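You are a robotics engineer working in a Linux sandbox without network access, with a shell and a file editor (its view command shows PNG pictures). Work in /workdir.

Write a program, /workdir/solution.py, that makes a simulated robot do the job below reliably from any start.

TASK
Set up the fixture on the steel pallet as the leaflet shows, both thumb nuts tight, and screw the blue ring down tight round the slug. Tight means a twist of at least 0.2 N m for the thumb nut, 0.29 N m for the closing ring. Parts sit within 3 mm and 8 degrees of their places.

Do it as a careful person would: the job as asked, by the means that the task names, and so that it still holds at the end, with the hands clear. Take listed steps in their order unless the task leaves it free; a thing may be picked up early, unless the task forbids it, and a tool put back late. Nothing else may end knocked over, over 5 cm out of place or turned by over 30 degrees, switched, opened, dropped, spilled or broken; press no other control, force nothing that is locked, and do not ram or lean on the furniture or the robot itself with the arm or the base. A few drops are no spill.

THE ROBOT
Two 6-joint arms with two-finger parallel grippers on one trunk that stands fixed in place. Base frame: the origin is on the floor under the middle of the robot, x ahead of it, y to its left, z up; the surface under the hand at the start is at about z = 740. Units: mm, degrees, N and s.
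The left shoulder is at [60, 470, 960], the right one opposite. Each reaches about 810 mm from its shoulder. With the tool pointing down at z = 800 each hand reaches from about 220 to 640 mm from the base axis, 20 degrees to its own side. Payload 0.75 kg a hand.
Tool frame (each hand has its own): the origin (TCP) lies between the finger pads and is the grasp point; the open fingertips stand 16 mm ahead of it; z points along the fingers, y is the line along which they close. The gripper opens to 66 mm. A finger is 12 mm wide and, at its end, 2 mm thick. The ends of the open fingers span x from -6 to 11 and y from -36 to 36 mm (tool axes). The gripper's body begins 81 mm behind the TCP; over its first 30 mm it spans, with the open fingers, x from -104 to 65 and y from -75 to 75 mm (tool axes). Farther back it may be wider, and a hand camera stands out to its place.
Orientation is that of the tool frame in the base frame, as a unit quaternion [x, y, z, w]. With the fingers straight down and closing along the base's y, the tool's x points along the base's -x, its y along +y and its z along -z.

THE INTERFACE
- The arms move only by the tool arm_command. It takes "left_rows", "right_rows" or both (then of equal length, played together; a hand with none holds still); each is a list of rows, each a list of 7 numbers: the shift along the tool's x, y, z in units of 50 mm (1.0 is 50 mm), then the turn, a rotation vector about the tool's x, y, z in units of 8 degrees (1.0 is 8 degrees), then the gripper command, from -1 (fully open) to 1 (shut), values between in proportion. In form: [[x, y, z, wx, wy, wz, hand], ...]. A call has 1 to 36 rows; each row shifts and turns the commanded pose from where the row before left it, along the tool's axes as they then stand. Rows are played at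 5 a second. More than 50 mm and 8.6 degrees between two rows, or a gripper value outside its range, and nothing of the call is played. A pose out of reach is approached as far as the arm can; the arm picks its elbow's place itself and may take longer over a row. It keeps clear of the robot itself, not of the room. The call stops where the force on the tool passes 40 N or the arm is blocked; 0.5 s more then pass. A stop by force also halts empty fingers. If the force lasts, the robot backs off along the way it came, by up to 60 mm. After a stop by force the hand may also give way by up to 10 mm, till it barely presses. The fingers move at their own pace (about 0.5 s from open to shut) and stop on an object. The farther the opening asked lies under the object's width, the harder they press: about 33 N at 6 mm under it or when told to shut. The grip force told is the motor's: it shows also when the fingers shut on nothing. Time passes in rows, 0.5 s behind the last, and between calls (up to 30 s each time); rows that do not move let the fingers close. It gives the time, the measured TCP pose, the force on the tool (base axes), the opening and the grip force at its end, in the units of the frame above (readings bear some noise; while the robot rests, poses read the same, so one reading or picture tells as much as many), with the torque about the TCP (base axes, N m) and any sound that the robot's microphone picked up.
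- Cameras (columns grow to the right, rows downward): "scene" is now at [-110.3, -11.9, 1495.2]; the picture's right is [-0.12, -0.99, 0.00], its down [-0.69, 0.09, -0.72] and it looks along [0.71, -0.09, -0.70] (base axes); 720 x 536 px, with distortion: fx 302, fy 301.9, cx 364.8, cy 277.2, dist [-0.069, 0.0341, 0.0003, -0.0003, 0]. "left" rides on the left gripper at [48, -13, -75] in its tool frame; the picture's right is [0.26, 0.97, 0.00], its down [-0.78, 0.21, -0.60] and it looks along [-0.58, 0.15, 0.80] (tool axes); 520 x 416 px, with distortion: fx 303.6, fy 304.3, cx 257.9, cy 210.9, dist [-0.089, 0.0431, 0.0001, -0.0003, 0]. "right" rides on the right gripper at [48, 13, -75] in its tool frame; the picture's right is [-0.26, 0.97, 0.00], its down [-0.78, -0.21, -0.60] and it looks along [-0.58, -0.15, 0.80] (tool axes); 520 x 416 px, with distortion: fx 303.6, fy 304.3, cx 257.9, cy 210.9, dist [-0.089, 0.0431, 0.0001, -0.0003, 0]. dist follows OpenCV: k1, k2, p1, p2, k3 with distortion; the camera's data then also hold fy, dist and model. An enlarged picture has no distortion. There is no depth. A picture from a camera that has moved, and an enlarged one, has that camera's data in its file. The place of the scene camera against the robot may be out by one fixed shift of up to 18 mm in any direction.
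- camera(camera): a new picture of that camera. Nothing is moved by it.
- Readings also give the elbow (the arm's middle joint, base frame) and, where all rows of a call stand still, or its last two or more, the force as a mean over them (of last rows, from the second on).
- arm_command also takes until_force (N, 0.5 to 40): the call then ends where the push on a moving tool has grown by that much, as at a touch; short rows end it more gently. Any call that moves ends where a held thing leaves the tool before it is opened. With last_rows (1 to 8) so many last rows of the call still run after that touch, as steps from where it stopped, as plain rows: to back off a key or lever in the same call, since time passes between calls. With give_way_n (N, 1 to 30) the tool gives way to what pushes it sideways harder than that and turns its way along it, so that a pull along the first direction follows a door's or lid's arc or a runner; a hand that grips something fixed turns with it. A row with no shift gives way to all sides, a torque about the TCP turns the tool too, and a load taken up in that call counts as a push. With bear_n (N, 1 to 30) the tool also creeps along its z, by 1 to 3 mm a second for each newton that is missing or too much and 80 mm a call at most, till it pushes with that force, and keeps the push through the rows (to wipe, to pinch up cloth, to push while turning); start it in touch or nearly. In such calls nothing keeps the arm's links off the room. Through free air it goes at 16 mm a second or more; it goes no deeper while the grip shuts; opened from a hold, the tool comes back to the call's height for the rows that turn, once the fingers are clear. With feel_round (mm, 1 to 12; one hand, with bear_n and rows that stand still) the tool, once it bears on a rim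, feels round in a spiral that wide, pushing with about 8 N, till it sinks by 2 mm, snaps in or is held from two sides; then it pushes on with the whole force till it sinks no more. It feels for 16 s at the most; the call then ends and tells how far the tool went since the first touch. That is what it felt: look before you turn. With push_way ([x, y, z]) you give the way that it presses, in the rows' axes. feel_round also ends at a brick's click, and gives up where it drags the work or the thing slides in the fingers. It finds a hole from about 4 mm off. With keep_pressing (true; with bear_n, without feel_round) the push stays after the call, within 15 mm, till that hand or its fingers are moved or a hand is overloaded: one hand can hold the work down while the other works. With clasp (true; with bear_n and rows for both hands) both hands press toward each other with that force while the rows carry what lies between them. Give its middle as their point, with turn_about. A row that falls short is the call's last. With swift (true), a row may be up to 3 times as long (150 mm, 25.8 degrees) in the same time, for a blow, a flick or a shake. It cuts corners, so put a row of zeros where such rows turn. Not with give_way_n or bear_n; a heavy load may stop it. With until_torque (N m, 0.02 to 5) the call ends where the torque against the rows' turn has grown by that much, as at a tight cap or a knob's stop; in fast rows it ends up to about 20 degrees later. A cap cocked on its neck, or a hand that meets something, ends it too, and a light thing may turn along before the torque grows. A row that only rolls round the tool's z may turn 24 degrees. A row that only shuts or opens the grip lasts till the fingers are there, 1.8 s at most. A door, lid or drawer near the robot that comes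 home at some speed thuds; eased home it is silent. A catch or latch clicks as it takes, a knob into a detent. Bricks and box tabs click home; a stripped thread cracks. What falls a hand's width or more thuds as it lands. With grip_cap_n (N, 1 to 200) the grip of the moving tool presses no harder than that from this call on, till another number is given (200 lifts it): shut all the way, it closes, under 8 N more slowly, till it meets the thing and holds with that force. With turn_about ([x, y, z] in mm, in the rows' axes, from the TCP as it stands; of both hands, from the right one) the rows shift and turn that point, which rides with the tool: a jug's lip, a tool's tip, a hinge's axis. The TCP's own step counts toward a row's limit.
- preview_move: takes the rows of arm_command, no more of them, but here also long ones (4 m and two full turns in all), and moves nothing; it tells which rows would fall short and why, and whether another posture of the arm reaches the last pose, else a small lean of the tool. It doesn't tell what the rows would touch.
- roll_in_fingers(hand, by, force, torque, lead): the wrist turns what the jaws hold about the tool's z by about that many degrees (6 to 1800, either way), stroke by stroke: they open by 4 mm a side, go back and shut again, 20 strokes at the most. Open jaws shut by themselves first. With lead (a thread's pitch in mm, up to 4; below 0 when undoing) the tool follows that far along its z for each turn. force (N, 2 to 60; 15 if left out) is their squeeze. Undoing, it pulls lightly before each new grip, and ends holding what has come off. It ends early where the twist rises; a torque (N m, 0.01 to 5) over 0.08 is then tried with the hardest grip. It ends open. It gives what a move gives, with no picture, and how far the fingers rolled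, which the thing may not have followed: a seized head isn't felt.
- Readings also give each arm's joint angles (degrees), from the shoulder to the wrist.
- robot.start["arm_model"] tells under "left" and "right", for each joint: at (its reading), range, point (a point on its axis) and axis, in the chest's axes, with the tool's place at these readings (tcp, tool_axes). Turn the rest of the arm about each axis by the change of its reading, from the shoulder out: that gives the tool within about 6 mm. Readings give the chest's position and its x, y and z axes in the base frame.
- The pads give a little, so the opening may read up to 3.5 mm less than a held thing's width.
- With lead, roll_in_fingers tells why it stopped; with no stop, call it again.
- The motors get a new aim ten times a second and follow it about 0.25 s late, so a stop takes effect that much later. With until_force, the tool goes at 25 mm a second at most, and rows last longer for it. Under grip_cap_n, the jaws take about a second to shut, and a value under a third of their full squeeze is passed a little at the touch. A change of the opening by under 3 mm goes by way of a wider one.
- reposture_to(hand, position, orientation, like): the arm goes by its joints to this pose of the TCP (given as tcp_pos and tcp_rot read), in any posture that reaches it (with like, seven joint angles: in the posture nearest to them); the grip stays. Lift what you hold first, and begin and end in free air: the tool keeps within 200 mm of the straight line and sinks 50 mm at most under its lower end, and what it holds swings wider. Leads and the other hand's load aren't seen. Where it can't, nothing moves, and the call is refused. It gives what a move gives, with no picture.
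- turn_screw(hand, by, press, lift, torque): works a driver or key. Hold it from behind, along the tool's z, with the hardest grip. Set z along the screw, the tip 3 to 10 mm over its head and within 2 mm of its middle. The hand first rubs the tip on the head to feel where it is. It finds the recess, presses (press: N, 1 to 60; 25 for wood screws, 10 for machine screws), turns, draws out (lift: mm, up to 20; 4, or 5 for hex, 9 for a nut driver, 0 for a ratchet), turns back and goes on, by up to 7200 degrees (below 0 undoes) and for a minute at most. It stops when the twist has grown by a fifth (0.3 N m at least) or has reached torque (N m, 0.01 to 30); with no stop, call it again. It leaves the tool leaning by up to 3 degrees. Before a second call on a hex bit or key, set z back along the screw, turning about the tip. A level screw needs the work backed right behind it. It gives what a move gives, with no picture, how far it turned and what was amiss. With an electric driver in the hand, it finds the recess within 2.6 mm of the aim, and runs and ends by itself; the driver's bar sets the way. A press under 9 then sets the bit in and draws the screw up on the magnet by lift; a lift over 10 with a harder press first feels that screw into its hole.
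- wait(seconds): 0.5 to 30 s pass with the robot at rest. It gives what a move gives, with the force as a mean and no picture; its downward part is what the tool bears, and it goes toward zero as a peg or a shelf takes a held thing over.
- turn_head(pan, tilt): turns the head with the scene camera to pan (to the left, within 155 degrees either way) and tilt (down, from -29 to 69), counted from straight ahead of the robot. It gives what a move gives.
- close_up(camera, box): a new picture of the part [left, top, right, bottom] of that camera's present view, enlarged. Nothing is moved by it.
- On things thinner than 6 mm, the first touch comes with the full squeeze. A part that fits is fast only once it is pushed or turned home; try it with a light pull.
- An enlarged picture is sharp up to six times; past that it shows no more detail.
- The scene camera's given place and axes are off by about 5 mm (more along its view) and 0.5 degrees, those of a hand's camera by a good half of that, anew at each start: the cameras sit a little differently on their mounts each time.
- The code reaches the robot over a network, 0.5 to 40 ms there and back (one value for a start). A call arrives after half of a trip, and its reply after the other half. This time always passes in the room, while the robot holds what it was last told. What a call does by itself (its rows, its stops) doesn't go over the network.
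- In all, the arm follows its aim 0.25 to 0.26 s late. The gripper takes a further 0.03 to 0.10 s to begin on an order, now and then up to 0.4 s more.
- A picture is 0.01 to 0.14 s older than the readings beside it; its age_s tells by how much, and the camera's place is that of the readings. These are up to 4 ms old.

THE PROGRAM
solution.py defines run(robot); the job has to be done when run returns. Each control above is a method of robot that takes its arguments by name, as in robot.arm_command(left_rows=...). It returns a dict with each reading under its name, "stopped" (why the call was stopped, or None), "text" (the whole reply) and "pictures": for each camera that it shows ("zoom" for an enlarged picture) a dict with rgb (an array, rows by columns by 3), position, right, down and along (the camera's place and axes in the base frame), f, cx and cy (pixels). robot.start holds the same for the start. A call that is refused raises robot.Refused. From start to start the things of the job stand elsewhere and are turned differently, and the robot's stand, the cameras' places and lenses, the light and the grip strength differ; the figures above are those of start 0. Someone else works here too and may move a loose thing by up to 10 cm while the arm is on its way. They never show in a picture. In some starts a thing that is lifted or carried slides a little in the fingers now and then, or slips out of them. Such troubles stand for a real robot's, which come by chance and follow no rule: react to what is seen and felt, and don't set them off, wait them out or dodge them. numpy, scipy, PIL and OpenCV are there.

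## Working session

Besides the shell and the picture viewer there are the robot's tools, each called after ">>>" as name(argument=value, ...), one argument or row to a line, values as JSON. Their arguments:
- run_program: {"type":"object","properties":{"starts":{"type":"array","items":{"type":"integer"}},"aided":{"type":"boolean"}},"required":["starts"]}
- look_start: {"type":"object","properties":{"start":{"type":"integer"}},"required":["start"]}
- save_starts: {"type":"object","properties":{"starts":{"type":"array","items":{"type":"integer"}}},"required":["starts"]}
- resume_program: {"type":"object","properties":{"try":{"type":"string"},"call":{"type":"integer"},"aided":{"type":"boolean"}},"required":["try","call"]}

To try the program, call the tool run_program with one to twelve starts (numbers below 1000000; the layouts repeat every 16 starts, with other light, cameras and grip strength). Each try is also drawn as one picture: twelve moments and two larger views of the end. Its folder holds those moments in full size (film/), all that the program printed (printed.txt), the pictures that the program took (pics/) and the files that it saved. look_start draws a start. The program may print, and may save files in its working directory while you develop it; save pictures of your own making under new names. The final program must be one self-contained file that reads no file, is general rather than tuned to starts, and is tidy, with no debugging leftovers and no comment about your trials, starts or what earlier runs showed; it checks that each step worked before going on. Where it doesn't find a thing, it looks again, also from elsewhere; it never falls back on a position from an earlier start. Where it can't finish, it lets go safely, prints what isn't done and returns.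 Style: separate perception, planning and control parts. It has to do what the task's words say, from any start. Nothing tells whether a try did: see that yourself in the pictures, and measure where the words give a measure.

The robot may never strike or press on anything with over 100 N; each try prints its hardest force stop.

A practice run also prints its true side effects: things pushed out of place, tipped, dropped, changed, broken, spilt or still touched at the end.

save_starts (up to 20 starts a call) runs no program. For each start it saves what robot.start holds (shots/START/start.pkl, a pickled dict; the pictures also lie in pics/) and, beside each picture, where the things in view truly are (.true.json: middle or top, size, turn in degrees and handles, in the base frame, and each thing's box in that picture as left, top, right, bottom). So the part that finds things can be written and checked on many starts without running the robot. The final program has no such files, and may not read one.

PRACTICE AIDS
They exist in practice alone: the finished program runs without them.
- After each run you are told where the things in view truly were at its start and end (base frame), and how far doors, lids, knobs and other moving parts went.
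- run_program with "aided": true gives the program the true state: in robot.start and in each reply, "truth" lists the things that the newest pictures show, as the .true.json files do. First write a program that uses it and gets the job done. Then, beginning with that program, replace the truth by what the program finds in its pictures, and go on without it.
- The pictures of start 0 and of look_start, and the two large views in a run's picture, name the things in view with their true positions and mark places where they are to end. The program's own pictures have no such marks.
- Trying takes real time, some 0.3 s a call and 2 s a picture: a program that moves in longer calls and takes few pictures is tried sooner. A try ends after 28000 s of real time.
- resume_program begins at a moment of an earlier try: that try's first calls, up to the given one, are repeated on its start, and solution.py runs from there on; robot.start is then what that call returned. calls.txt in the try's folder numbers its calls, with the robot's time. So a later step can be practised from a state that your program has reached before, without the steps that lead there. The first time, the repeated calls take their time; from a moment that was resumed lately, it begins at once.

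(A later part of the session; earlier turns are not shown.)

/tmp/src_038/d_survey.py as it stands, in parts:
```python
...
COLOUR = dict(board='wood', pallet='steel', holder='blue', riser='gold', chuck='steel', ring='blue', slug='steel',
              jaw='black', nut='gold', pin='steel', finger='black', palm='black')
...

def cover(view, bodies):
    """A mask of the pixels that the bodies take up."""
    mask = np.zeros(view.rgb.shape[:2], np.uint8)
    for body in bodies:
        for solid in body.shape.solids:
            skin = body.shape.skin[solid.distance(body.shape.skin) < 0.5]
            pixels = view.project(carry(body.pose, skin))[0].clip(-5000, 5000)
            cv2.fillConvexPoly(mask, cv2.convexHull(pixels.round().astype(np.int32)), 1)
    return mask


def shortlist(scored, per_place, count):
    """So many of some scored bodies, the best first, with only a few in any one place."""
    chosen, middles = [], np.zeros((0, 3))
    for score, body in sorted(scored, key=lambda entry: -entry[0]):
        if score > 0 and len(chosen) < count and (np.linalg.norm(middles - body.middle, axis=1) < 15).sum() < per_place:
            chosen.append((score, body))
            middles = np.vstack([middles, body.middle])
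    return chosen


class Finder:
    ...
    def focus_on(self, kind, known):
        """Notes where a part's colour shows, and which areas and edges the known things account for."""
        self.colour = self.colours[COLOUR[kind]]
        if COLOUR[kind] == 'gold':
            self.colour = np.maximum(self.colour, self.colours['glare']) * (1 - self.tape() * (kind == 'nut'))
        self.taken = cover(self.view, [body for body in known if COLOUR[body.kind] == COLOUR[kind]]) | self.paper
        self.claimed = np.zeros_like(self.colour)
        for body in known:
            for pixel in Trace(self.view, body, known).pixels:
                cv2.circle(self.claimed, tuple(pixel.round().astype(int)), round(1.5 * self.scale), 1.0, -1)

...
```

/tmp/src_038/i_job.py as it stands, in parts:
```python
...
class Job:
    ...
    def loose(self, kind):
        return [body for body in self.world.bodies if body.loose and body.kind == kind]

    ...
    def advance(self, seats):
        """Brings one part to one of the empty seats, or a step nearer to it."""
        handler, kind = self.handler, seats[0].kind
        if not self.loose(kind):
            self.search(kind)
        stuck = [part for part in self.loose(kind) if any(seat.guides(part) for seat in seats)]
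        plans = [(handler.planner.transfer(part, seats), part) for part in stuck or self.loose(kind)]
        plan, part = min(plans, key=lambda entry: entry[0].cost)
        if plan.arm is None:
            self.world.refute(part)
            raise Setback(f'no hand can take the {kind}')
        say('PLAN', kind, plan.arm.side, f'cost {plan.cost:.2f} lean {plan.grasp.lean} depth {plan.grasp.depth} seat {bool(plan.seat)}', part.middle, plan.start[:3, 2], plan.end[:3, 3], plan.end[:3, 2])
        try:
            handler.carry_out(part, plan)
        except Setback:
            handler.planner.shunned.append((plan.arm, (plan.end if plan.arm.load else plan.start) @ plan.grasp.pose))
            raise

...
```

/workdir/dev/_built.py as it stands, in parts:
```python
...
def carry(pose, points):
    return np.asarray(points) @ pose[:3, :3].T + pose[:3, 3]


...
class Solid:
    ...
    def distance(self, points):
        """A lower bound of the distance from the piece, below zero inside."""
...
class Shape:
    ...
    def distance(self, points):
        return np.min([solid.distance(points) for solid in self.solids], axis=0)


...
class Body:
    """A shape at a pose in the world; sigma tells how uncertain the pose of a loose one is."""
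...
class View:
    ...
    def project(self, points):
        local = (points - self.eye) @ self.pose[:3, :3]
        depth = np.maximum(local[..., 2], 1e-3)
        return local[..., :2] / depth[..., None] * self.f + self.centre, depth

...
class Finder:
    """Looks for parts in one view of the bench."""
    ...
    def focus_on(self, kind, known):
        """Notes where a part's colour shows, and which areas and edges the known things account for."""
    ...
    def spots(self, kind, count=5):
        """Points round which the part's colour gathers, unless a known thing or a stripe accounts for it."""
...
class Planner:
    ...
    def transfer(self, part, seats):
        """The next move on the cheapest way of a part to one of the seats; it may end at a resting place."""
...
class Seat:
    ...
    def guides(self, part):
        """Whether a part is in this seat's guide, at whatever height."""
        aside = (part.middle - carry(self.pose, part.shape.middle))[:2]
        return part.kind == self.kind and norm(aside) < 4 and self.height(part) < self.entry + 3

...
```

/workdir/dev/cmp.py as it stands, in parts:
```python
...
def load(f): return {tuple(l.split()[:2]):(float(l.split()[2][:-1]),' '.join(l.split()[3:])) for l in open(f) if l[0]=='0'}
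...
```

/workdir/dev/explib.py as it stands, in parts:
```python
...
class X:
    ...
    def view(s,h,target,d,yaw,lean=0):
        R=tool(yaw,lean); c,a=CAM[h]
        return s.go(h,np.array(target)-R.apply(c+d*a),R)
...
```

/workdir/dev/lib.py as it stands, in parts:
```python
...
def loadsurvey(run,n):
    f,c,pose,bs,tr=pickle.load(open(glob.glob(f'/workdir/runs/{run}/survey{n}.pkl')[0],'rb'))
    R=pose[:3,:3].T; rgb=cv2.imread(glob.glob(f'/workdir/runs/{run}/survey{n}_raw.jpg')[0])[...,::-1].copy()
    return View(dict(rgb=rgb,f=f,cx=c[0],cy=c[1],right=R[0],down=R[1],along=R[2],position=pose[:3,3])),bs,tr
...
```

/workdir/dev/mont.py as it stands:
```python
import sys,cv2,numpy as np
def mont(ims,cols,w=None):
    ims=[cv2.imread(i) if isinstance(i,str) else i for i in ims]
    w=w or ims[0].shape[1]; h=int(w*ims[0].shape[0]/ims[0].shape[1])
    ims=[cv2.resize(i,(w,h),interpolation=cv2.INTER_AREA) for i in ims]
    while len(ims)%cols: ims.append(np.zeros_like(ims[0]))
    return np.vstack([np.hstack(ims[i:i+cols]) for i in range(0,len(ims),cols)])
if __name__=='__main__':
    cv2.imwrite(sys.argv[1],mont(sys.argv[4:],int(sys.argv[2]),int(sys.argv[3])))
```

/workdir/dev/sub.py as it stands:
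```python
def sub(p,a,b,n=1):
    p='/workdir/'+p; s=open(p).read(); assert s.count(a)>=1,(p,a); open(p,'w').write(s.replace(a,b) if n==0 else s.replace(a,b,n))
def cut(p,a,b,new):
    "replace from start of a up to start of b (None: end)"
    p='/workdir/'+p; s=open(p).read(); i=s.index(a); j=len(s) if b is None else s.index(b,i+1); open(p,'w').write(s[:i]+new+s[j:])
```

>>> run_program(
  starts=[183,184,185,186,188,189,190,191],
  aided=true,
)

```text
start 183: the program ran to its end; ended at 451 s after 342 calls; force stops 0; side effects: none; picture: runs/039_start183/film.png
truly, at the start (base frame, mm): dowel pin middle [289.0, 209.0, 778.0], turned -47.0 degrees; dowel pin middle [288.0, 171.0, 778.0], turned -62.0 degrees; riser plate middle [403.0, 250.0, 760.0], turned 79.0 degrees; chuck body middle [508.0, 73.0, 776.0], turned 93.0 degrees; soft jaw middle [400.0, -185.0, 777.0], turned -90.0 degrees; soft jaw middle [400.0, -260.0, 777.0], turned -90.0 degrees; slim aluminium slug middle [466.0, -270.0, 787.0], turned 25.0 degrees; thumb nut middle [511.0, -337.0, 748.0], turned -120.0 degrees; thumb nut middle [585.0, -286.0, 748.0], turned 55.0 degrees; closing ring middle [572.0, -193.0, 768.0], turned 120.0 degrees; steel pallet middle [400.0, -50.0, 792.0], turned -90.0 degrees; fixture kit board middle [410.0, -50.0, 759.0], turned -90.0 degrees; knurled collet nut middle [490.0, 330.0, 752.0], turned 90.0 degrees; knurled collet nut middle [556.0, 330.0, 752.0], turned 90.0 degrees; white banded end mill middle [509.0, 399.0, 781.0], turned -90.0 degrees
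truly, at the end (base frame, mm): dowel pin middle [400.0, -12.0, 784.0], turned -100.0 degrees; dowel pin middle [401.0, -88.0, 784.0], turned 57.0 degrees; riser plate middle [401.0, -50.0, 787.0], turned -90.0 degrees; chuck body middle [400.0, -50.0, 812.0], turned 90.0 degrees; soft jaw middle [411.0, -50.0, 825.0], turned -90.0 degrees; slim aluminium slug middle [401.0, -49.0, 835.0], turned 40.0 degrees; thumb nut middle [400.0, 12.0, 822.0], turned -135.0 degrees; thumb nut middle [400.0, -112.0, 822.0], turned 87.0 degrees; closing ring middle [400.0, -50.0, 839.0], turned 131.0 degrees; white banded end mill middle [509.0, 399.0, 781.0], turned -90.0 degrees; yellow collet middle [509.0, 451.0, 760.0], turned -90.0 degrees; yellow banded spot drill middle [557.0, 399.0, 781.0], turned -90.0 degrees; knurled collet nut middle [490.0, 330.0, 752.0], turned 90.0 degrees; blue collet middle [557.0, 451.0, 760.0], turned -90.0 degrees; red banded ball mill middle [605.0, 399.0, 781.0], turned -90.0 degrees; knurled collet nut middle [556.0, 330.0, 752.0], turned 90.0 degrees
Trying again, because the chuck slipped out of the fingers.
A thumb nut bears a twist of 1.00 N m.
A thumb nut bears a twist of 1.00 N m.
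Trying again, because the ring slipped out of the fingers.
The ring bears a twist of 1.00 N m.
The fixture is set up, and both nuts and the ring are tight.
real 676 cpu 97

start 184: the program ran to its end; ended at 764 s after 550 calls; force stops 0; side effects: none; picture: runs/039_start184/film.png
truly, at the start (base frame, mm): dowel pin middle [365.0, -55.0, 778.0], turned -90.0 degrees; dowel pin middle [567.0, -119.0, 778.0], turned -92.0 degrees; riser plate middle [380.0, 180.0, 760.0], turned -180.0 degrees; chuck body middle [619.0, 98.0, 774.0], turned 104.0 degrees; soft jaw middle [450.0, -235.0, 777.0], turned -90.0 degrees; soft jaw middle [450.0, -310.0, 777.0], turned -90.0 degrees; slim aluminium slug middle [262.0, -270.0, 752.0], turned -90.0 degrees; thumb nut middle [434.0, 43.0, 766.0], turned 103.0 degrees; thumb nut middle [532.0, -172.0, 766.0], turned -19.0 degrees; closing ring middle [400.0, -275.0, 773.0], turned 180.0 degrees; steel pallet middle [450.0, -100.0, 792.0], turned -90.0 degrees; fixture kit board middle [460.0, -100.0, 759.0], turned -90.0 degrees; knurled collet nut middle [540.0, 280.0, 752.0], turned 90.0 degrees; white banded end mill middle [559.0, 349.0, 781.0], turned -90.0 degrees; knurled collet nut middle [606.0, 280.0, 752.0], turned 90.0 degrees
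truly, at the end (base frame, mm): dowel pin middle [450.0, -138.0, 784.0], turned 11.0 degrees; dowel pin middle [451.0, -62.0, 784.0], turned -60.0 degrees; riser plate middle [451.0, -100.0, 787.0], turned 90.0 degrees; chuck body middle [451.0, -99.0, 812.0], turned 90.0 degrees; soft jaw middle [461.0, -99.0, 825.0], turned -90.0 degrees; slim aluminium slug middle [451.0, -100.0, 835.0], turned -74.0 degrees; thumb nut middle [450.0, -38.0, 822.0], turned 151.0 degrees; thumb nut middle [450.0, -162.0, 822.0], turned -19.0 degrees; closing ring middle [451.0, -99.0, 839.0], turned -167.0 degrees; white banded end mill middle [559.0, 349.0, 781.0], turned -90.0 degrees; yellow collet middle [559.0, 401.0, 760.0], turned -90.0 degrees; yellow banded spot drill middle [607.0, 349.0, 781.0], turned -90.0 degrees; blue collet middle [607.0, 401.0, 760.0], turned -90.0 degrees; knurled collet nut middle [540.0, 280.0, 752.0], turned 90.0 degrees; red collet middle [655.0, 401.0, 760.0], turned -90.0 degrees; red banded ball mill middle [655.0, 349.0, 781.0], turned -90.0 degrees
Trying again, because the pin slipped out of the fingers.
Trying again, because the arm was stopped: stopped in row 9 (left hand): the arm was blocked; the commanded pose is now the measured one.
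A thumb nut bears a twist of 1.00 N m.
Trying again, because a thumb nut does not go in.
A thumb nut bears a twist of 1.00 N m.
Trying again, because the jaw slipped out of the fingers.
Trying again, because the slug slipped out of the fingers.
The ring bears a twist of 1.00 N m.
The fixture is set up, and both nuts and the ring are tight.
real 1064 cpu 213

start 185: the program ran to its end; ended at 624 s after 477 calls; force stops 0; side effects: none; picture: runs/039_start185/film.png
truly, at the start (base frame, mm): dowel pin middle [395.0, 177.0, 778.0], turned 127.0 degrees; dowel pin middle [330.0, 141.0, 778.0], turned -80.0 degrees; riser plate middle [464.0, 268.0, 765.0], turned 139.0 degrees; chuck body middle [588.0, 126.0, 776.0], turned -84.0 degrees; soft jaw middle [450.0, -135.0, 777.0], turned -90.0 degrees; soft jaw middle [450.0, -210.0, 777.0], turned -90.0 degrees; slim aluminium slug middle [290.0, -186.0, 769.0], turned 164.0 degrees; thumb nut middle [347.0, 76.0, 766.0], turned 152.0 degrees; thumb nut middle [356.0, -248.0, 766.0], turned 75.0 degrees; closing ring middle [602.0, -143.0, 773.0], turned -105.0 degrees; steel pallet middle [450.0, 0.0, 792.0], turned -90.0 degrees; fixture kit board middle [460.0, 0.0, 759.0], turned -90.0 degrees; knurled collet nut middle [540.0, 380.0, 752.0], turned 90.0 degrees; knurled collet nut middle [606.0, 380.0, 752.0], turned 90.0 degrees; white banded end mill middle [559.0, 449.0, 781.0], turned -90.0 degrees
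truly, at the end (base frame, mm): dowel pin middle [450.0, -38.0, 784.0], turned 146.0 degrees; dowel pin middle [450.0, 38.0, 784.0], turned -126.0 degrees; riser plate middle [451.0, 0.0, 787.0], turned 90.0 degrees; chuck body middle [451.0, 0.0, 812.0], turned -90.0 degrees; slim aluminium slug middle [451.0, 0.0, 835.0], turned 94.0 degrees; thumb nut middle [450.0, 62.0, 822.0], turned -179.0 degrees; thumb nut middle [450.0, -62.0, 822.0], turned 75.0 degrees; closing ring middle [451.0, 0.0, 839.0], turned -80.0 degrees; white banded end mill middle [559.0, 449.0, 781.0], turned -90.0 degrees; yellow collet middle [559.0, 501.0, 760.0], turned -90.0 degrees; knurled collet nut middle [540.0, 380.0, 752.0], turned 90.0 degrees; yellow banded spot drill middle [607.0, 449.0, 781.0], turned -90.0 degrees; blue collet middle [607.0, 501.0, 760.0], turned -90.0 degrees; knurled collet nut middle [606.0, 380.0, 752.0], turned 90.0 degrees; red banded ball mill middle [655.0, 449.0, 781.0], turned -90.0 degrees; red collet middle [655.0, 501.0, 760.0], turned -90.0 degrees
Trying again, because the pin slipped out of the fingers.
Trying again, because the riser slipped out of the fingers.
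Trying again, because the chuck slipped out of the fingers.
Trying again, because the nut slipped out of the fingers.
A thumb nut bears a twist of 1.00 N m.
A thumb nut bears a twist of 1.00 N m.
Trying again, because the slug slipped out of the fingers.
Trying again, because the ring slipped out of the fingers.
The ring bears a twist of 1.00 N m.
The fixture is set up, and both nuts and the ring are tight.
real 865 cpu 137

start 186: the program ran to its end; ended at 1194 s after 687 calls; force stops 0; side effects: none; picture: runs/039_start186/film.png
truly, at the start (base frame, mm): dowel pin middle [336.0, 259.0, 778.0], turned 87.0 degrees; dowel pin middle [322.0, 197.0, 778.0], turned -18.0 degrees; riser plate middle [448.0, 212.0, 765.0], turned -96.0 degrees; chuck body middle [548.0, 265.0, 776.0], turned -109.0 degrees; soft jaw middle [450.0, -135.0, 777.0], turned -90.0 degrees; soft jaw middle [450.0, -210.0, 777.0], turned -90.0 degrees; slim aluminium slug middle [314.0, 60.0, 787.0], turned -4.0 degrees; thumb nut middle [346.0, -39.0, 766.0], turned -118.0 degrees; thumb nut middle [638.0, -223.0, 748.0], turned 8.0 degrees; closing ring middle [622.0, -54.0, 768.0], turned 56.0 degrees; steel pallet middle [450.0, 0.0, 792.0], turned -90.0 degrees; fixture kit board middle [460.0, 0.0, 759.0], turned -90.0 degrees; knurled collet nut middle [540.0, 380.0, 752.0], turned 90.0 degrees
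truly, at the end (base frame, mm): dowel pin middle [450.0, 39.0, 784.0], turned 41.0 degrees; dowel pin middle [451.0, -37.0, 784.0], turned 1.0 degrees; riser plate middle [450.0, 1.0, 787.0], turned 90.0 degrees; chuck body middle [451.0, 1.0, 812.0], turned -90.0 degrees; soft jaw middle [441.0, 1.0, 825.0], turned 90.0 degrees; soft jaw middle [461.0, 1.0, 825.0], turned -90.0 degrees; slim aluminium slug middle [450.0, 1.0, 835.0], turned 5.0 degrees; thumb nut middle [428.0, -50.0, 817.0], turned -122.0 degrees; thumb nut middle [450.0, -62.0, 822.0], turned 23.0 degrees; closing ring middle [451.0, 1.0, 839.0], turned -138.0 degrees; white banded end mill middle [559.0, 449.0, 781.0], turned -90.0 degrees; yellow collet middle [559.0, 501.0, 760.0], turned -90.0 degrees; knurled collet nut middle [540.0, 380.0, 752.0], turned 90.0 degrees; yellow banded spot drill middle [607.0, 449.0, 781.0], turned -90.0 degrees; blue collet middle [607.0, 501.0, 760.0], turned -90.0 degrees; knurled collet nut middle [606.0, 380.0, 752.0], turned 90.0 degrees
Trying again, because the pin slipped out of the fingers.
Trying again, because the nut slipped out of the fingers.
Trying again, because the nut is not where it was.
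A thumb nut bears a twist of 1.00 N m.
Trying again, because the nut is not where it was.
Trying again, because no hand can take the nut.
Trying again, because no hand can take the nut.
Trying again, because the nut is nowhere to be seen.
Trying again, because no hand can take the nut.
Trying again, because the nut is not where it was.
Trying again, because no hand can take the nut.
Trying again, because the nut is nowhere to be seen.
FAILED the nut is nowhere to be seen
Trying again, because the jaw slipped out of the fingers.
Trying again, because the slug slipped out of the fingers.
Trying again, because no hand can take the ring.
The ring bears a twist of 1.00 N m.
Not done: a thumb nut is not in place.
real 1539 cpu 467

start 188: the program ran to its end; ended at 883 s after 615 calls; force stops 0; side effects: none; picture: runs/039_start188/film.png
truly, at the start (base frame, mm): dowel pin middle [331.0, -130.0, 778.0], turned -25.0 degrees; dowel pin middle [491.0, -65.0, 778.0], turned -136.0 degrees; riser plate middle [348.0, 244.0, 759.0], turned 18.0 degrees; chuck body middle [541.0, 44.0, 776.0], turned -179.0 degrees; soft jaw middle [400.0, -185.0, 777.0], turned -90.0 degrees; soft jaw middle [400.0, -260.0, 777.0], turned -90.0 degrees; slim aluminium slug middle [444.0, -262.0, 787.0], turned 9.0 degrees; thumb nut middle [548.0, -303.0, 766.0], turned -1.0 degrees; thumb nut middle [358.0, -273.0, 766.0], turned -159.0 degrees; closing ring middle [553.0, -99.0, 773.0], turned -121.0 degrees; steel pallet middle [400.0, -50.0, 792.0], turned -90.0 degrees; fixture kit board middle [410.0, -50.0, 759.0], turned -90.0 degrees
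truly, at the end (base frame, mm): dowel pin middle [400.0, -88.0, 784.0], turned 41.0 degrees; dowel pin middle [400.0, -12.0, 784.0], turned -106.0 degrees; riser plate middle [400.0, -50.0, 787.0], turned 90.0 degrees; chuck body middle [401.0, -50.0, 812.0], turned 90.0 degrees; soft jaw middle [411.0, -50.0, 825.0], turned -90.0 degrees; slim aluminium slug middle [401.0, -50.0, 835.0], turned 12.0 degrees; thumb nut middle [400.0, -112.0, 822.0], turned 27.0 degrees; thumb nut middle [400.0, 12.0, 822.0], turned 99.0 degrees; closing ring middle [400.0, -50.0, 839.0], turned 65.0 degrees; white banded end mill middle [509.0, 399.0, 781.0], turned -90.0 degrees; yellow collet middle [509.0, 451.0, 760.0], turned -90.0 degrees; yellow banded spot drill middle [557.0, 399.0, 781.0], turned -90.0 degrees; knurled collet nut middle [490.0, 330.0, 752.0], turned 90.0 degrees; blue collet middle [557.0, 451.0, 760.0], turned -90.0 degrees; red banded ball mill middle [605.0, 399.0, 781.0], turned -90.0 degrees; knurled collet nut middle [556.0, 330.0, 752.0], turned 90.0 degrees
Trying again, because the pin slipped out of the fingers.
Trying again, because no hand can take the pin.
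Trying again, because the pin is not where it was.
Trying again, because the pin is not where it was.
Trying again, because the chuck slipped out of the fingers.
Trying again, because the nut slipped out of the fingers.
A thumb nut bears a twist of 1.00 N m.
Trying again, because the nut slipped out of the fingers.
Trying again, because a thumb nut does not go in.
A thumb nut bears a twist of 1.00 N m.
Trying again, because the jaw slipped out of the fingers.
Trying again, because the slug slipped out of the fingers.
Trying again, because the ring slipped out of the fingers.
The ring bears a twist of 1.00 N m.
The fixture is set up, and both nuts and the ring are tight.
real 1153 cpu 248

start 189: the program ran to its end; ended at 719 s after 513 calls; force stops 0; side effects: none; picture: runs/039_start189/film.png
truly, at the start (base frame, mm): dowel pin middle [289.0, 188.0, 778.0], turned -116.0 degrees; dowel pin middle [322.0, 50.0, 778.0], turned 175.0 degrees; riser plate middle [395.0, 235.0, 765.0], turned -90.0 degrees; chuck body middle [510.0, 288.0, 776.0], turned 51.0 degrees; soft jaw middle [400.0, -85.0, 777.0], turned -90.0 degrees; soft jaw middle [400.0, -160.0, 777.0], turned -90.0 degrees; slim aluminium slug middle [475.0, -146.0, 787.0], turned -75.0 degrees; thumb nut middle [573.0, 63.0, 751.0], turned 36.0 degrees; thumb nut middle [536.0, -39.0, 766.0], turned 35.0 degrees; closing ring middle [263.0, -225.0, 765.0], turned 102.0 degrees; steel pallet middle [400.0, 50.0, 792.0], turned -90.0 degrees; fixture kit board middle [410.0, 50.0, 759.0], turned -90.0 degrees; knurled collet nut middle [490.0, 430.0, 752.0], turned 90.0 degrees
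truly, at the end (base frame, mm): dowel pin middle [400.0, 88.0, 784.0], turned -170.0 degrees; dowel pin middle [400.0, 12.0, 784.0], turned 111.0 degrees; riser plate middle [401.0, 50.0, 787.0], turned -90.0 degrees; chuck body middle [401.0, 50.0, 812.0], turned 90.0 degrees; soft jaw middle [411.0, 51.0, 825.0], turned -90.0 degrees; slim aluminium slug middle [401.0, 51.0, 835.0], turned -43.0 degrees; thumb nut middle [400.0, 112.0, 822.0], turned -135.0 degrees; thumb nut middle [400.0, -12.0, 822.0], turned 73.0 degrees; closing ring middle [401.0, 50.0, 839.0], turned -175.0 degrees; white banded end mill middle [509.0, 499.0, 781.0], turned -90.0 degrees; knurled collet nut middle [490.0, 430.0, 752.0], turned 90.0 degrees; yellow collet middle [509.0, 551.0, 760.0], turned -90.0 degrees; yellow banded spot drill middle [557.0, 499.0, 781.0], turned -90.0 degrees; blue collet middle [557.0, 551.0, 760.0], turned -90.0 degrees; knurled collet nut middle [556.0, 430.0, 752.0], turned 90.0 degrees; red banded ball mill middle [605.0, 499.0, 781.0], turned -90.0 degrees
Trying again, because the pin slipped out of the fingers.
Trying again, because the riser slipped out of the fingers.
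Trying again, because the chuck slipped out of the fingers.
Trying again, because the nut slipped out of the fingers.
A thumb nut bears a twist of 1.00 N m.
A thumb nut bears a twist of 1.00 N m.
Trying again, because the jaw slipped out of the fingers.
Trying again, because the ring slipped out of the fingers.
The ring bears a twist of 1.00 N m.
The fixture is set up, and both nuts and the ring are tight.
real 945 cpu 191

start 190: the program ran to its end; ended at 644 s after 436 calls; force stops 0; side effects: none; picture: runs/039_start190/film.png
truly, at the start (base frame, mm): dowel pin middle [470.0, 215.0, 778.0], turned -169.0 degrees; dowel pin middle [511.0, 215.0, 778.0], turned -15.0 degrees; riser plate middle [495.0, 315.0, 765.0], turned -27.0 degrees; chuck body middle [541.0, 16.0, 776.0], turned -97.0 degrees; soft jaw middle [400.0, -85.0, 777.0], turned -90.0 degrees; soft jaw middle [400.0, -160.0, 777.0], turned -90.0 degrees; slim aluminium slug middle [550.0, 171.0, 787.0], turned 94.0 degrees; thumb nut middle [417.0, -262.0, 748.0], turned -85.0 degrees; thumb nut middle [352.0, -160.0, 766.0], turned 86.0 degrees; closing ring middle [528.0, -173.0, 773.0], turned 92.0 degrees; steel pallet middle [400.0, 50.0, 792.0], turned -90.0 degrees; fixture kit board middle [410.0, 50.0, 759.0], turned -90.0 degrees
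truly, at the end (base frame, mm): dowel pin middle [400.0, 88.0, 784.0], turned 129.0 degrees; dowel pin middle [400.0, 12.0, 784.0], turned -86.0 degrees; riser plate middle [401.0, 50.0, 787.0], turned -90.0 degrees; chuck body middle [401.0, 51.0, 812.0], turned -90.0 degrees; soft jaw middle [411.0, 51.0, 825.0], turned -89.0 degrees; slim aluminium slug middle [401.0, 51.0, 835.0], turned 79.0 degrees; thumb nut middle [400.0, 112.0, 822.0], turned -10.0 degrees; thumb nut middle [400.0, -12.0, 822.0], turned 102.0 degrees; closing ring middle [401.0, 51.0, 839.0], turned 123.0 degrees; white banded end mill middle [509.0, 499.0, 781.0], turned -90.0 degrees; knurled collet nut middle [490.0, 430.0, 752.0], turned 90.0 degrees; yellow collet middle [509.0, 551.0, 760.0], turned -90.0 degrees; yellow banded spot drill middle [557.0, 499.0, 781.0], turned -90.0 degrees; knurled collet nut middle [556.0, 430.0, 752.0], turned 90.0 degrees; blue collet middle [557.0, 551.0, 760.0], turned -90.0 degrees; red banded ball mill middle [605.0, 499.0, 781.0], turned -90.0 degrees
Trying again, because the pin slipped out of the fingers.
Trying again, because the chuck slipped out of the fingers.
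A thumb nut bears a twist of 1.00 N m.
A thumb nut bears a twist of 1.00 N m.
Trying again, because the jaw slipped out of the fingers.
The ring bears a twist of 1.00 N m.
The fixture is set up, and both nuts and the ring are tight.
real 857 cpu 161

start 191: the program ran to its end; ended at 765 s after 536 calls; force stops 0; side effects: none; picture: runs/039_start191/film.png
truly, at the start (base frame, mm): dowel pin middle [328.0, 105.0, 778.0], turned 147.0 degrees; dowel pin middle [543.0, 86.0, 778.0], turned 111.0 degrees; riser plate middle [406.0, 192.0, 765.0], turned 90.0 degrees; chuck body middle [609.0, 257.0, 776.0], turned 105.0 degrees; soft jaw middle [450.0, -135.0, 777.0], turned -90.0 degrees; soft jaw middle [450.0, -210.0, 777.0], turned -90.0 degrees; slim aluminium slug middle [591.0, -157.0, 787.0], turned 148.0 degrees; thumb nut middle [530.0, -183.0, 766.0], turned 44.0 degrees; thumb nut middle [328.0, -152.0, 766.0], turned 10.0 degrees; closing ring middle [583.0, 20.0, 773.0], turned 59.0 degrees; steel pallet middle [450.0, 0.0, 792.0], turned -90.0 degrees; fixture kit board middle [460.0, 0.0, 759.0], turned -90.0 degrees
truly, at the end (base frame, mm): dowel pin middle [451.0, 38.0, 784.0], turned 123.0 degrees; dowel pin middle [451.0, -38.0, 784.0], turned 104.0 degrees; riser plate middle [450.0, 0.0, 787.0], turned 90.0 degrees; chuck body middle [451.0, -1.0, 812.0], turned 90.0 degrees; slim aluminium slug middle [451.0, 0.0, 835.0], turned 168.0 degrees; thumb nut middle [450.0, 62.0, 822.0], turned 79.0 degrees; thumb nut middle [450.0, -62.0, 822.0], turned 9.0 degrees; closing ring middle [451.0, -1.0, 839.0], turned 50.0 degrees; white banded end mill middle [559.0, 449.0, 781.0], turned -90.0 degrees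; yellow collet middle [559.0, 501.0, 760.0], turned -90.0 degrees; knurled collet nut middle [540.0, 380.0, 752.0], turned 90.0 degrees; yellow banded spot drill middle [607.0, 449.0, 781.0], turned -90.0 degrees; blue collet middle [607.0, 501.0, 760.0], turned -90.0 degrees; knurled collet nut middle [606.0, 380.0, 752.0], turned 90.0 degrees; red banded ball mill middle [655.0, 449.0, 781.0], turned -90.0 degrees; red collet middle [655.0, 501.0, 760.0], turned -90.0 degrees
Trying again, because the riser slipped out of the fingers.
Trying again, because the chuck slipped out of the fingers.
Trying again, because the nut slipped out of the fingers.
A thumb nut bears a twist of 1.00 N m.
Trying again, because the nut slipped out of the fingers.
A thumb nut bears a twist of 1.00 N m.
Trying again, because the jaw slipped out of the fingers.
Trying again, because the jaw slipped out of the fingers.
Trying again, because the slug slipped out of the fingers.
Trying again, because the ring slipped out of the fingers.
The ring bears a twist of 1.00 N m.
The fixture is set up, and both nuts and the ring are tight.
real 1010 cpu 185
```

```bash
cd /workdir; sed -n '/CHECKPOINT nut/,/CHECKPOINT jaw/p' runs/039_start186/log.txt | sed -E 's/ +/ /g; s/pallet0.[0-9]+ holder0.[0-9]+//; s/(jaw|slug|ring)0\.[0-9]+ //g' | cut -c1-210 | head -50; echo; grep -n -B8 -A3 "blocked" runs/039_start184/log.txt | sed -E 's/ +/ /g' | cut -c1-220 | head -24
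```

```text
CHECKPOINT nut 179
PLAN nut right cost 0.05 lean 0 depth 6.5 seat True [345.48 -44.67 766.75] [-0. 0. 1.] [449.52 -67.39 806. ] [-0. -0. 1.]
 look25 c183 t236 r d [-2.8 -8.8 1.1 2.8 2. 1.3] q0.77 nut0.79 1.0s
 look26 c186 t240 r d [ 0.3 -0.4 -0.3 -0. 0.1 -0. ] q0.81 nut0.85 0.3s
DROP nut [444.22 -66.09 846.89]
SETBACK the nut slipped out of the fingers
SURVEY3 c199 6s  nut0.76 missing ['nut']
PLAN nut right cost 1.21 lean -20 depth 4 seat True [ 638.09 -227.9 748.5 ] [0. 0. 1.] [449.2 -67.43 806. ] [-0. -0. 1.]
 look27 c202 t266 r d [-3.3 -0.7 -1. -0.1 0.5 -0. ] q0.34 nut0.17![ 8 89 0]t0/0 0.4s
SETBACK the nut is not where it was
SURVEY4 c210 6s  nut0.78 missing ['nut']
PLAN nut right cost 0.67 lean -10 depth 4 seat True [ 631.14 -317.38 748.5 ] [ 0. -0. 1.] [449.19 -67.43 806. ] [-0. -0. 1.]
 look28 c213 t285 r d [-3. 1.3 -1.9 -0. 1. -0. ] q0.76 nut0.85 0.5s
 look29 c216 t288 r d [-0.1 -0. 0.1 0. -0.1 -0.1] q0.81 nut0.88 0.2s
 look30 c225 t299 r d [ 2.3 -0.4 1.3 0.4 -0.6 0.3] q0.80 nut0.89 hold [ 0.2 -0.1 0.2 0.4 0.1 -0.2] 1.2s
 look31 c229 t302 r d [-0.1 0.1 0.1 -0. 0. 0. ] q0.80 nut0.90 hold [ 0.1 -0. -0.1 0. 0.2 -0. ] 0.8s
 enter nut miss 0.7 from 3.6 to -1.1 [2.01 1.46] [-0.8 -0.6 6. ]
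 look32 c241 t315 r d [ 0.1 0.1 0.2 0. -0. -0. ] q0.79 nut0.86 hold [ 1.8 0.2 -0.4 -0.6 8.3 0.5] 0.8s
 look33 c245 t318 r d [ 0.2 -0. -0.5 -0.1 0. -0. ] q0.82 nut0.88 hold [ 0. 0.1 -0. -0.2 0.1 0.1] 0.8s
 enter nut miss 1.0 from 4.4 to -4.1 [ 0.48 -0.01] [-1.8 -2.2 7.5]
 sink nut 16.1 [1.81 1.19] [-1.9 -2.9 14.5]
 sink nut 15.6 [2.12 1.85] [-3.8 -4.4 15.7]
 sink nut 10.3 [1.37 1.36] [-5.1 -5.4 11.7]
 look34 c257 t334 r d [ 0.1 -0. 0.1 -0. -0. 0. ] q0.67 nut0.28 0.8s
 gauge 8.1 [-0.21 -0.27] 0.7 0.84
BORNE a thumb nut 1.0
SURVEY5 c271 6s  missing ['nut']
 look35 c273 t356 l d [ 0.4 -0.1 -0. 0.1 0. -0. ] q0.71 pallet0.85 board0.85 riser0.44 chuck0.68 0.6s
 look36 c275 t367 l d [-0.2 0.1 0.7 0. 0. 0. ] q0.80 pallet0.71 board0.83 riser0.48 chuck0.84 0.4s
 look37 c277 t374 l d [-0.2 -0.1 0. -0. 0. 0. ] q0.90 board0.80 0.1s
 look38 c280 t387 r d [-0.4 0.9 2.1 0.1 0.4 0. ] q0.76 pallet0.85 board0.82 riser0.62 chuck0.66 1.1s
PLAN nut left cost 1.24 lean -15 depth 4 seat True [637.08 291.01 751.07] [0.02 0.43 0.9 ] [448.91 56.79 806. ] [-0. -0. 1.]
 look39 c285 t404 l d [-0.2 1.5 -0.6 0. 0.1 0.1] q0.19 nut0.14![188 359 -72]t29/0 0.5s
SETBACK the nut is not where it was
SURVEY6 c293 7s  missing ['nut']
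SURVEY7 c305 7s  missing ['nut']
 look40 c307 t438 l d [ 0.3 0.1 -0.3 0. 0. -0.1] q0.71 pallet0.86 board0.81 riser0.52 chuck0.67 pin0.40 2.0s
 look41 c309 t453 l d [ 0.1 -0.3 0.5 -0.1 0.1 0.1] q0.81 pallet0.73 board0.88 riser0.50 chuck0.83 0.4s
 look42 c311 t460 l d [-0.5 0.4 -0. 0. 0. -0. ] q0.91 board0.83 0.2s
SETBACK no hand can take the nut
SURVEY8 c319 8s  missing ['nut']
SURVEY9 c331 8s  missing ['nut']
 look43 c333 t502 l d [-0.1 0.3 -0.5 0. 0.1 -0. ] q0.71 pallet0.89 board0.83 riser0.47 chuck0.66 pin0.35 1.0s
 look44 c335 t516 l d [ 0.2 -0.4 0.6 -0.1 -0.1 0. ] q0.81 pallet0.74 board0.88 riser0.50 chuck0.84 0.4s
 look45 c337 t520 l d [-0.1 -0.1 0. -0. 0. 0. ] q0.90 board0.83 0.1s
SETBACK no hand can take the nut
SURVEY10 c345 9s  missing ['nut']
SURVEY11 c357 7s  missing ['nut']
 look46 c359 t564 l d [ 0. 0.3 -0.5 0. 0.1 -0. ] q0.70 pallet0.86 board0.81 riser0.48 chuck0.66 pin0.29 0.6s
 look47 c361 t577 l d [-0.2 -0.2 0.5 -0. -0. 0. ] q0.82 pallet0.74 board0.87 riser0.49 chuck0.83 0.3s

44- enter riser miss 1.0 from 2.7 to -9.0 [ 0.19 -0.46] [ 6.4 5.8 -4.6]
45- sink riser 0.4 [0.76 1.04] [ 1.2 -0.7 8.5]
46- look24 c177 t257 r d [-0. -0.2 -0.1 0. 0. 0. ] q0.77 pallet0.93 board0.93 pin0.65 riser0.93 pin0.64 0.9s
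47- gauge -0.0 [0.79 0.76] 0.2 0.93
48-CHECKPOINT chuck 177
49-PLAN chuck left cost 7.28 lean -55 depth 7 seat False [617.92 91.08 774.29] [ 0.36 -0. 0.93] [ 360.13 -106.83 776.81] [ 0.18 -0.18 0.97]
50- look25 c182 t270 l d [ 0.8 -3.2 2.8 -0.5 -0.3 0. ] q0.84 chuck0.85 0.5s
51- look26 c186 t273 l d [ 0.1 0.2 -0.1 -0. 0.1 0. ] q0.87 chuck0.86 0.4s
52: CALL 193 arm_command {} | t: 284.5 / left joints allow a turn about the tool's z of: [190.0, -160.0] / stops so far: 1 / stopped in row 9 (left hand): the arm was blocked; the commanded pose is now the measured one
53:SETBACK the arm was stopped: stopped in row 9 (left hand): the arm was blocked; the commanded pose is now the measured one
54- look27 c198 t293 l d [-0.9 1.2 -3. 0.2 0.1 -0.2] q0.72 chuck0.47![ 2 -2 -2]t4/3 hold [ -7.7 -0.8 8.2 0.9 -25.6 -1.3] 1.8s
55-SURVEY3 c211 4s pallet0.90 holder0.96 ring0.70 slug0.72 jaw0.82 nut0.80 nut0.76 chuck0.89 jaw0.71 missing []
56-PLAN chuck right cost 0.00 lean 0 depth 7 seat True [358.07 -42.96 775.9 ] [-0. 0. 1.] [ 449.57 -105.77 794. ] [-0. 0. 1.]
```

```bash
cd /workdir; python3 - <<'E'
import cv2,numpy as np
a=cv2.imread('runs/039_start186/survey5_raw.jpg'); print(a.shape)
h,w=a.shape[:2]
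b=cv2.imread('runs/039_start186/look30.jpg') if False else cv2.imread('runs/039_start186/look030.jpg')
c=a[int(h*.38):int(h*.72),int(w*.38):int(w*.68)]; c=cv2.resize(c,None,fx=417/c.shape[0],fy=417/c.shape[0],interpolation=cv2.INTER_CUBIC)
cv2.imwrite('v/a.png',np.hstack([c,b[:,:520],b[:,1040:]]))
E
python3 - <<'E'
import pickle
d=pickle.load(open('/workdir/runs/039_start186/survey5.pkl','rb'))
print([t for t in d[4] if t['name']=='thumb nut'][-2:])
E
```

```text
(1396, 2474, 3)
[{'name': 'thumb nut', 'centre': [428.0, -52.0, 817.0], 'size': [26.0, 26.0, 17.0], 'yaw': -122.0, 'tilt': 44, 'foot_top_z': [799.0, 835.0]}, {'name': 'thumb nut', 'centre': [450.0, -62.0, 822.0], 'size': [26.0, 26.0, 17.0], 'yaw': 23.0, 'tilt': 0, 'foot_top_z': [813.0, 830.0]}]
```

View /workdir/v/a.png

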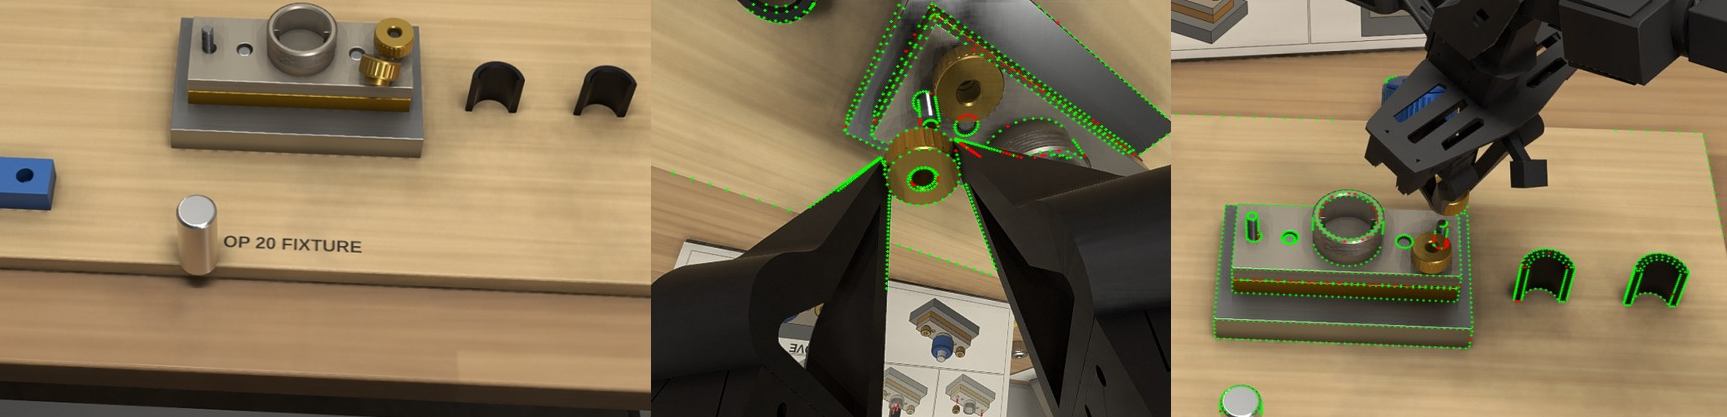

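```bash
cd /workdir/dev; cat t28.py; python3 - <<'E'
from lib import *
for n in (3,5):
    v,bs,tr=loadsurvey('039_start186',n); known=[Body(k,p) for k,p,l in bs]
    F=Finder(v,known[1]); F.focus_on('nut',known)
    t=[t for t in tr if t['name']=='thumb nut' and t['centre'][2]>800 and t['centre'][0]<445][-1]; print(t)
    px=v.project(np.array(t['centre'])+(0,-5.5,0))[0].astype(int); print('taken',F.taken[px[1]-12:px[1]+12,px[0]-12:px[0]+12].mean(),'colour',F.colour[px[1]-12:px[1]+12,px[0]-12:px[0]+12].mean(),np.round(F.spots('nut')))
E
```

```text
from lib import *
run,n,kind=sys.argv[1],int(sys.argv[2]),sys.argv[3]
v,bs,tr=loadsurvey(run,n); known=[Body(k,p) for k,p,l in bs]
for b,(k,p,l) in zip(known,bs): b.loose=l
if len(sys.argv)>4: known=[b for b in known if not (b.kind==kind and b.loose)]
t=time.time(); F=Finder(v,known[1]); sc,b=F.find(kind,known); print(sc,b.middle,b.axis,angle_between(b.axis,Z),time.time()-t)
print([(t['name'],t['centre'],t['tilt']) for n,t in [(0,t) for t in tr] if kind in t['name']][-2:])
im=draw(v,known+[b]); c=v.project(b.middle)[0].astype(int); cv2.imwrite('/workdir/v/a.png',cv2.resize(im[max(c[1]-170,0):c[1]+170,max(c[0]-250,0):c[0]+250],None,fx=2,fy=2))
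{'name': 'thumb nut', 'centre': [433.0, -55.0, 814.0], 'size': [26.0, 26.0, 17.0], 'yaw': -130.0, 'tilt': 0, 'foot_top_z': [806.0, 823.0]}
taken 1.0 colour 0.7770887 [[559. 498. 768.]
 [655. 498. 768.]
 [694. 467. 768.]
 [621. 454. 768.]
 [624. 616. 768.]]
{'name': 'thumb nut', 'centre': [428.0, -52.0, 817.0], 'size': [26.0, 26.0, 17.0], 'yaw': -122.0, 'tilt': 44, 'foot_top_z': [799.0, 835.0]}
taken 1.0 colour 0.6586933 [[560. 498. 768.]
 [656. 499. 768.]
 [693. 466. 768.]
 [621. 455. 768.]
 [625. 616. 768.]]
```

```bash
cd /workdir/dev; python3 - <<'E'
from sub import *
cut('src/d_survey.py','def cover(','def shortlist','''def cover(view, bodies, colour=None):
    """A mask of the pixels that the bodies take up, or of those where one of some colour lies uppermost."""
    mask = np.zeros(view.rgb.shape[:2], np.uint8)
    for body in sorted(bodies, key=lambda body: body.skin[:, 2].min()):
        for solid in body.shape.solids:
            skin = body.shape.skin[solid.distance(body.shape.skin) < 0.5]
            pixels = view.project(carry(body.pose, skin))[0].clip(-5000, 5000)
            cv2.fillConvexPoly(mask, cv2.convexHull(pixels.round().astype(np.int32)), int(colour in (None, COLOUR[body.kind])))
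    return mask


''')
sub('src/d_survey.py',"cover(self.view, [body for body in known if COLOUR[body.kind] == COLOUR[kind]]) | self.paper","cover(self.view, known, COLOUR[kind]) | self.paper")
E
grep -n "cover(" ../src/*.py; for n in 3 5; do python3 t28.py 039_start186 $n nut; done
```

```text
../src/d_survey.py:129:def cover(view, bodies, colour=None):
../src/d_survey.py:203:        self.taken = cover(self.view, known, COLOUR[kind]) | self.paper
../src/d_survey.py:372:        strange = (strange | (finder.paper > 0)) & (cv2.dilate(cover(view, known), np.ones((9, 9))) == 0)
../src/i_job.py:424:                    self.recover(seats)
../src/i_job.py:481:    def recover(self, seats):
0.6127125083720992 [432.75 -60.94 814.1 ] [0. 0. 1.] 0.00030654992146633334 3.7037241458892822
[('thumb nut', [433.0, -55.0, 814.0], 0), ('thumb nut', [638.0, -223.0, 748.0], 0)]
0.5058872511131326 [425.56 -57.41 817.58] [ 0.72 -0.15  0.67] 47.68770316896643 4.5725908279418945
[('thumb nut', [428.0, -52.0, 817.0], 44), ('thumb nut', [450.0, -62.0, 822.0], 0)]
```

```bash
cd /workdir/dev; python3 - <<'E'
from sub import *
sub('src/i_job.py',"""        stuck = [part for part in self.loose(kind) if any(seat.guides(part) for seat in seats)]
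        plans = [(handler.planner.transfer(part, seats), part) for part in stuck or self.loose(kind)]
""","""        in_the_way = [part for part in self.loose(kind)
                      if part.skin[:, 2].min() > BOARD_Z + 15 or any(seat.guides(part) for seat in seats)]
        plans = [(handler.planner.transfer(part, seats), part) for part in in_the_way or self.loose(kind)]
""")
E
python3 - <<'E'
from lib import *
np.set_printoptions(precision=1,suppress=True,linewidth=200)
for run in ('039_start184','037_start168'):
    d=pickle.load(open(f'/workdir/runs/{run}/log.pkl','rb')); rec=d['rec']
    i=next(i for i,(n,kw,r) in enumerate(rec) if r.get('stopped') and 'blocked' in r['stopped'])
    for n,kw,r in rec[i-3:i+3]:
        rows=kw.get('left_rows') or kw.get('right_rows'); s='left' if 'left_rows' in kw else 'right'
        print(run,r['t'],s,len(rows),np.array(r[s+'_tcp_pos']),np.array(r[s+'_joint angles']),np.array(r[s+'_contact_force']),r[s+'_gripper_width'],bool(r['stopped']))
    for side,q0,path,q,kw in d['moves']:
        if np.allclose(q,rec[i][2][side+'_joint angles'],atol=.3): print(np.array(path)[::2][:8]); break
E
sed -n '/^class Arm/,$p' ../src/g_arm.py | sed -n '/def follow/,/def trim/p'
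```

```text
039_start184 278.2 left 3 [623.2 104.5 796.3] [30.6 54.3  0.  63.2 20.1 24.2 -6.5] [-3.3  1.9  0.1] 58.7 False
039_start184 279.6 left 1 [623.1 103.9 796.5] [30.6 54.3  0.  63.2 20.4 24.2 -6.7] [-2.   1.2  0.3] 45.9 False
039_start184 281.5 left 7 [619.4 105.5 801.8] [30.6 53.3  0.  63.6 19.7 25.9 -5.9] [ 4.2 -2.4 -4.6] 45.9 False
039_start184 284.5 left 23 [538.7  29.5 799.8] [42.7 51.4  0.  65.4 -0.2 29.5 13.2] [ 1.3 -2.1 -2.1] 45.6 True
039_start184 287.0 left 10 [538.3  35.5 828.1] [42.1 48.3  0.  64.9  0.6 34.5 12.3] [-2.4  1.5 -3.9] 45.5 False
039_start184 292.9 left 16 [366.1 -42.2 847. ] [60.6 37.2  0.  82.3 -9.2 28.4 27. ] [ 1.3 -0.8 -2.8] 45.5 False
    def follow(self, path, **options):
        """Takes the joints through a path in free air, a row for each point."""
        start = self.q
        aims, way, end = self.lead(path)
        stopped = self.command(aims + [aims[-1]] * (1 + (len(aims) > 1)) + [end], **options)
        if not stopped:
            self.friction.loosen(0.03 + 0.012 * np.abs(end - start).max())
            self.aim = self.aim + self.friction.learn(way, self.q - end) + 0.5 * (way == 0) * (self.q - end)
        return stopped

    def push(self, path, **options):
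        """Like follow, but the arm may be held back on its way, and then keeps pushing."""
        aims = self.lead(path)[0]
        return self.command(aims + aims[-1:], **options)

    def relax(self):
        self.command([self.q])

    def line(self, goal, step, start=None):
        """The joints' path for a straight move of the tool, gentle at both ends."""
        start = self.pose if start is None else start
        distance, angle = gap(start, goal)
        return [self.calibration.solve(between(start, goal, share)) for share in eased(max(distance / step, angle / 5))]

    def through(self, poses, step):
        """The joints' path through poses that lie close together, at an even pace."""
        joints = np.array([self.calibration.solve(pose) for pose in poses])
        gaps = np.array([gap(a, b) for a, b in zip(poses, poses[1:])]) / (step, 7)
        rows = np.cumsum(np.r_[0, np.c_[gaps, np.abs(np.diff(joints, axis=0)) / 7].max(1)])
        return list(np.array([np.interp(eased(rows[-1]) * rows[-1], rows, joint) for joint in joints.T]).T)

    def move(self, goal, step=25.0, **options):
        return self.follow(self.line(goal, step), **options)

    def dip(self, depth):
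        """The joint angles after sinking by the shoulder alone, which leaves the other joints at rest."""
        return self.q + np.eye(6)[1] * depth / -self.chain.jacobian(self.q)[2, 1]

    def trim(self, goal, point, tolerance, axes, tries):Traceback (most recent call last):
  File "<stdin>", line 10, in <module>
    res = all(isclose(a, b, rtol=rtol, atol=atol, equal_nan=equal_nan))
              ~~~~~~~^^^^^^^^^^^^^^^^^^^^^^^^^^^^^^^^^^^^^^^^^^^^^^^^^
    result = (less_equal(abs(x - y), atol + rtol * abs(y))
                             ~~^~~
ValueError: operands could not be broadcast together with shapes (6,) (7,) 
```

```bash
cd /workdir/dev; python3 - <<'E'
from lib import *
np.set_printoptions(precision=1,suppress=True,linewidth=200)
for run in ('039_start184','037_start168'):
    d=pickle.load(open(f'/workdir/runs/{run}/log.pkl','rb')); rec=d['rec']
    i=next(i for i,(n,kw,r) in enumerate(rec) if r.get('stopped') and 'blocked' in r['stopped'])
    for n,kw,r in rec[i-2:i+2]:
        rows=kw.get('left_rows') or kw.get('right_rows'); s='left' if 'left_rows' in kw else 'right'
        print(run,r['t'],s,len(rows),np.array(r[s+'_tcp_pos']),np.array(r[s+'_joint angles']),np.array(r[s+'_contact_force']),r[s+'_gripper_width'],(r['stopped'] or '')[:20])
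    for side,q0,path,q,kw in d['moves']:
        if np.allclose(q,np.delete(rec[i][2][side+'_joint angles'],2),atol=.3): print(np.array(path)[:12]); break
E
cat ../src/f_kinematics.py | sed -n '/def burden/,/^$/p'; grep -B6 -A3 blocked ../runs/037_start168/log.txt | cut -c1-200; python3 looks.py 039_start184 26 27
```

```text
039_start184 279.6 left 1 [623.1 103.9 796.5] [30.6 54.3  0.  63.2 20.4 24.2 -6.7] [-2.   1.2  0.3] 45.9 
039_start184 281.5 left 7 [619.4 105.5 801.8] [30.6 53.3  0.  63.6 19.7 25.9 -5.9] [ 4.2 -2.4 -4.6] 45.9 
039_start184 284.5 left 23 [538.7  29.5 799.8] [42.7 51.4  0.  65.4 -0.2 29.5 13.2] [ 1.3 -2.1 -2.1] 45.6 stopped in row 9 (le
039_start184 287.0 left 10 [538.3  35.5 828.1] [42.1 48.3  0.  64.9  0.6 34.5 12.3] [-2.4  1.5 -3.9] 45.5 
037_start168 216.2 left 1 [622.6 104.6 796.4] [30.7 53.9  0.  64.  19.8 23.2 -5.6] [ 0.   0.4 -0.6] 45.6 
037_start168 218.2 left 7 [619.6 106.3 803.2] [30.7 52.9  0.  64.2 18.6 25.1 -4.4] [ 4.5 -2.4 -4.7] 45.6 
037_start168 221.3 left 23 [526.   20.2 799.7] [44.2 50.9  0.  66.1 -1.1 29.5 15.1] [-3.1  2.2  0.2] 45.2 stopped in row 9 (le
037_start168 223.9 left 10 [530.   27.7 831.8] [43.3 47.6  0.  65.6 -0.2 34.  14.5] [ 1.4 -1.8 -3.8] 45.2 
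    def burden(q):
        """The load on the shoulder when the hand holds a plate, as a share of what it can lift."""
        _, lift, bend, twist, pitch, _ = np.radians(np.moveaxis(q, -1, 0))
        outward = np.sin(lift + bend) * np.cos(pitch) + np.cos(lift + bend) * np.sin(pitch) * np.cos(twist)
        return 0.612 * np.sin(lift) + 0.387 * np.sin(lift + bend) + 0.134 * outward

   look18 c126 t184 r d [-0.2 -0.  -0.2 -0.   0.   0. ] q0.80 pallet0.89 board0.93 riser0.90 pin0.34 pin0.66 1.0s
   gauge 0.1 [-0.28 -0.22] 0.3 0.90
CHECKPOINT chuck 126
PLAN chuck left cost 7.37 lean -55 depth 7 seat False [617.28  89.81 772.98] [ 0.36 -0.01  0.93] [ 358.14 -109.5   776.81] [ 0.18 -0.18  0.97]
   look19 c131 t197 l d [ 3.8 -2.1  3.3 -0.5 -0.6  0.1] q0.86 chuck0.86 0.8s
   look20 c135 t201 l d [ 0.   0.1 -0.1 -0.   0.1  0. ] q0.82 chuck0.80 0.4s
   CALL 143 arm_command {} | t: 221.3 / left joints allow a turn about the tool's z of: [190.0, -160.0] / stops so far: 1 / stopped in row 9 (left hand): the arm was blocked; the commanded pose is now
SETBACK the arm was stopped: stopped in row 9 (left hand): the arm was blocked; the commanded pose is now the measured one
   look21 c148 t230 l d [-2.  -0.2 -2.8  0.2  0.3 -0.1] q0.72 chuck0.89 hold [ -6.6   0.5   5.8  -4.2 -23.1  -3.3] 1.4s
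SURVEY2 c160 8s pallet0.93 holder0.94 ring0.74 slug0.87 jaw0.77 nut0.80 nut0.77 chuck0.90 jaw0.71 missing []
PLAN chuck right cost 0.00 lean 0 depth 7 seat True [359.82 -48.89 775.91] [-0.  0.  1.] [ 447.45 -108.05  794.  ] [-0.  0.  1.]
```

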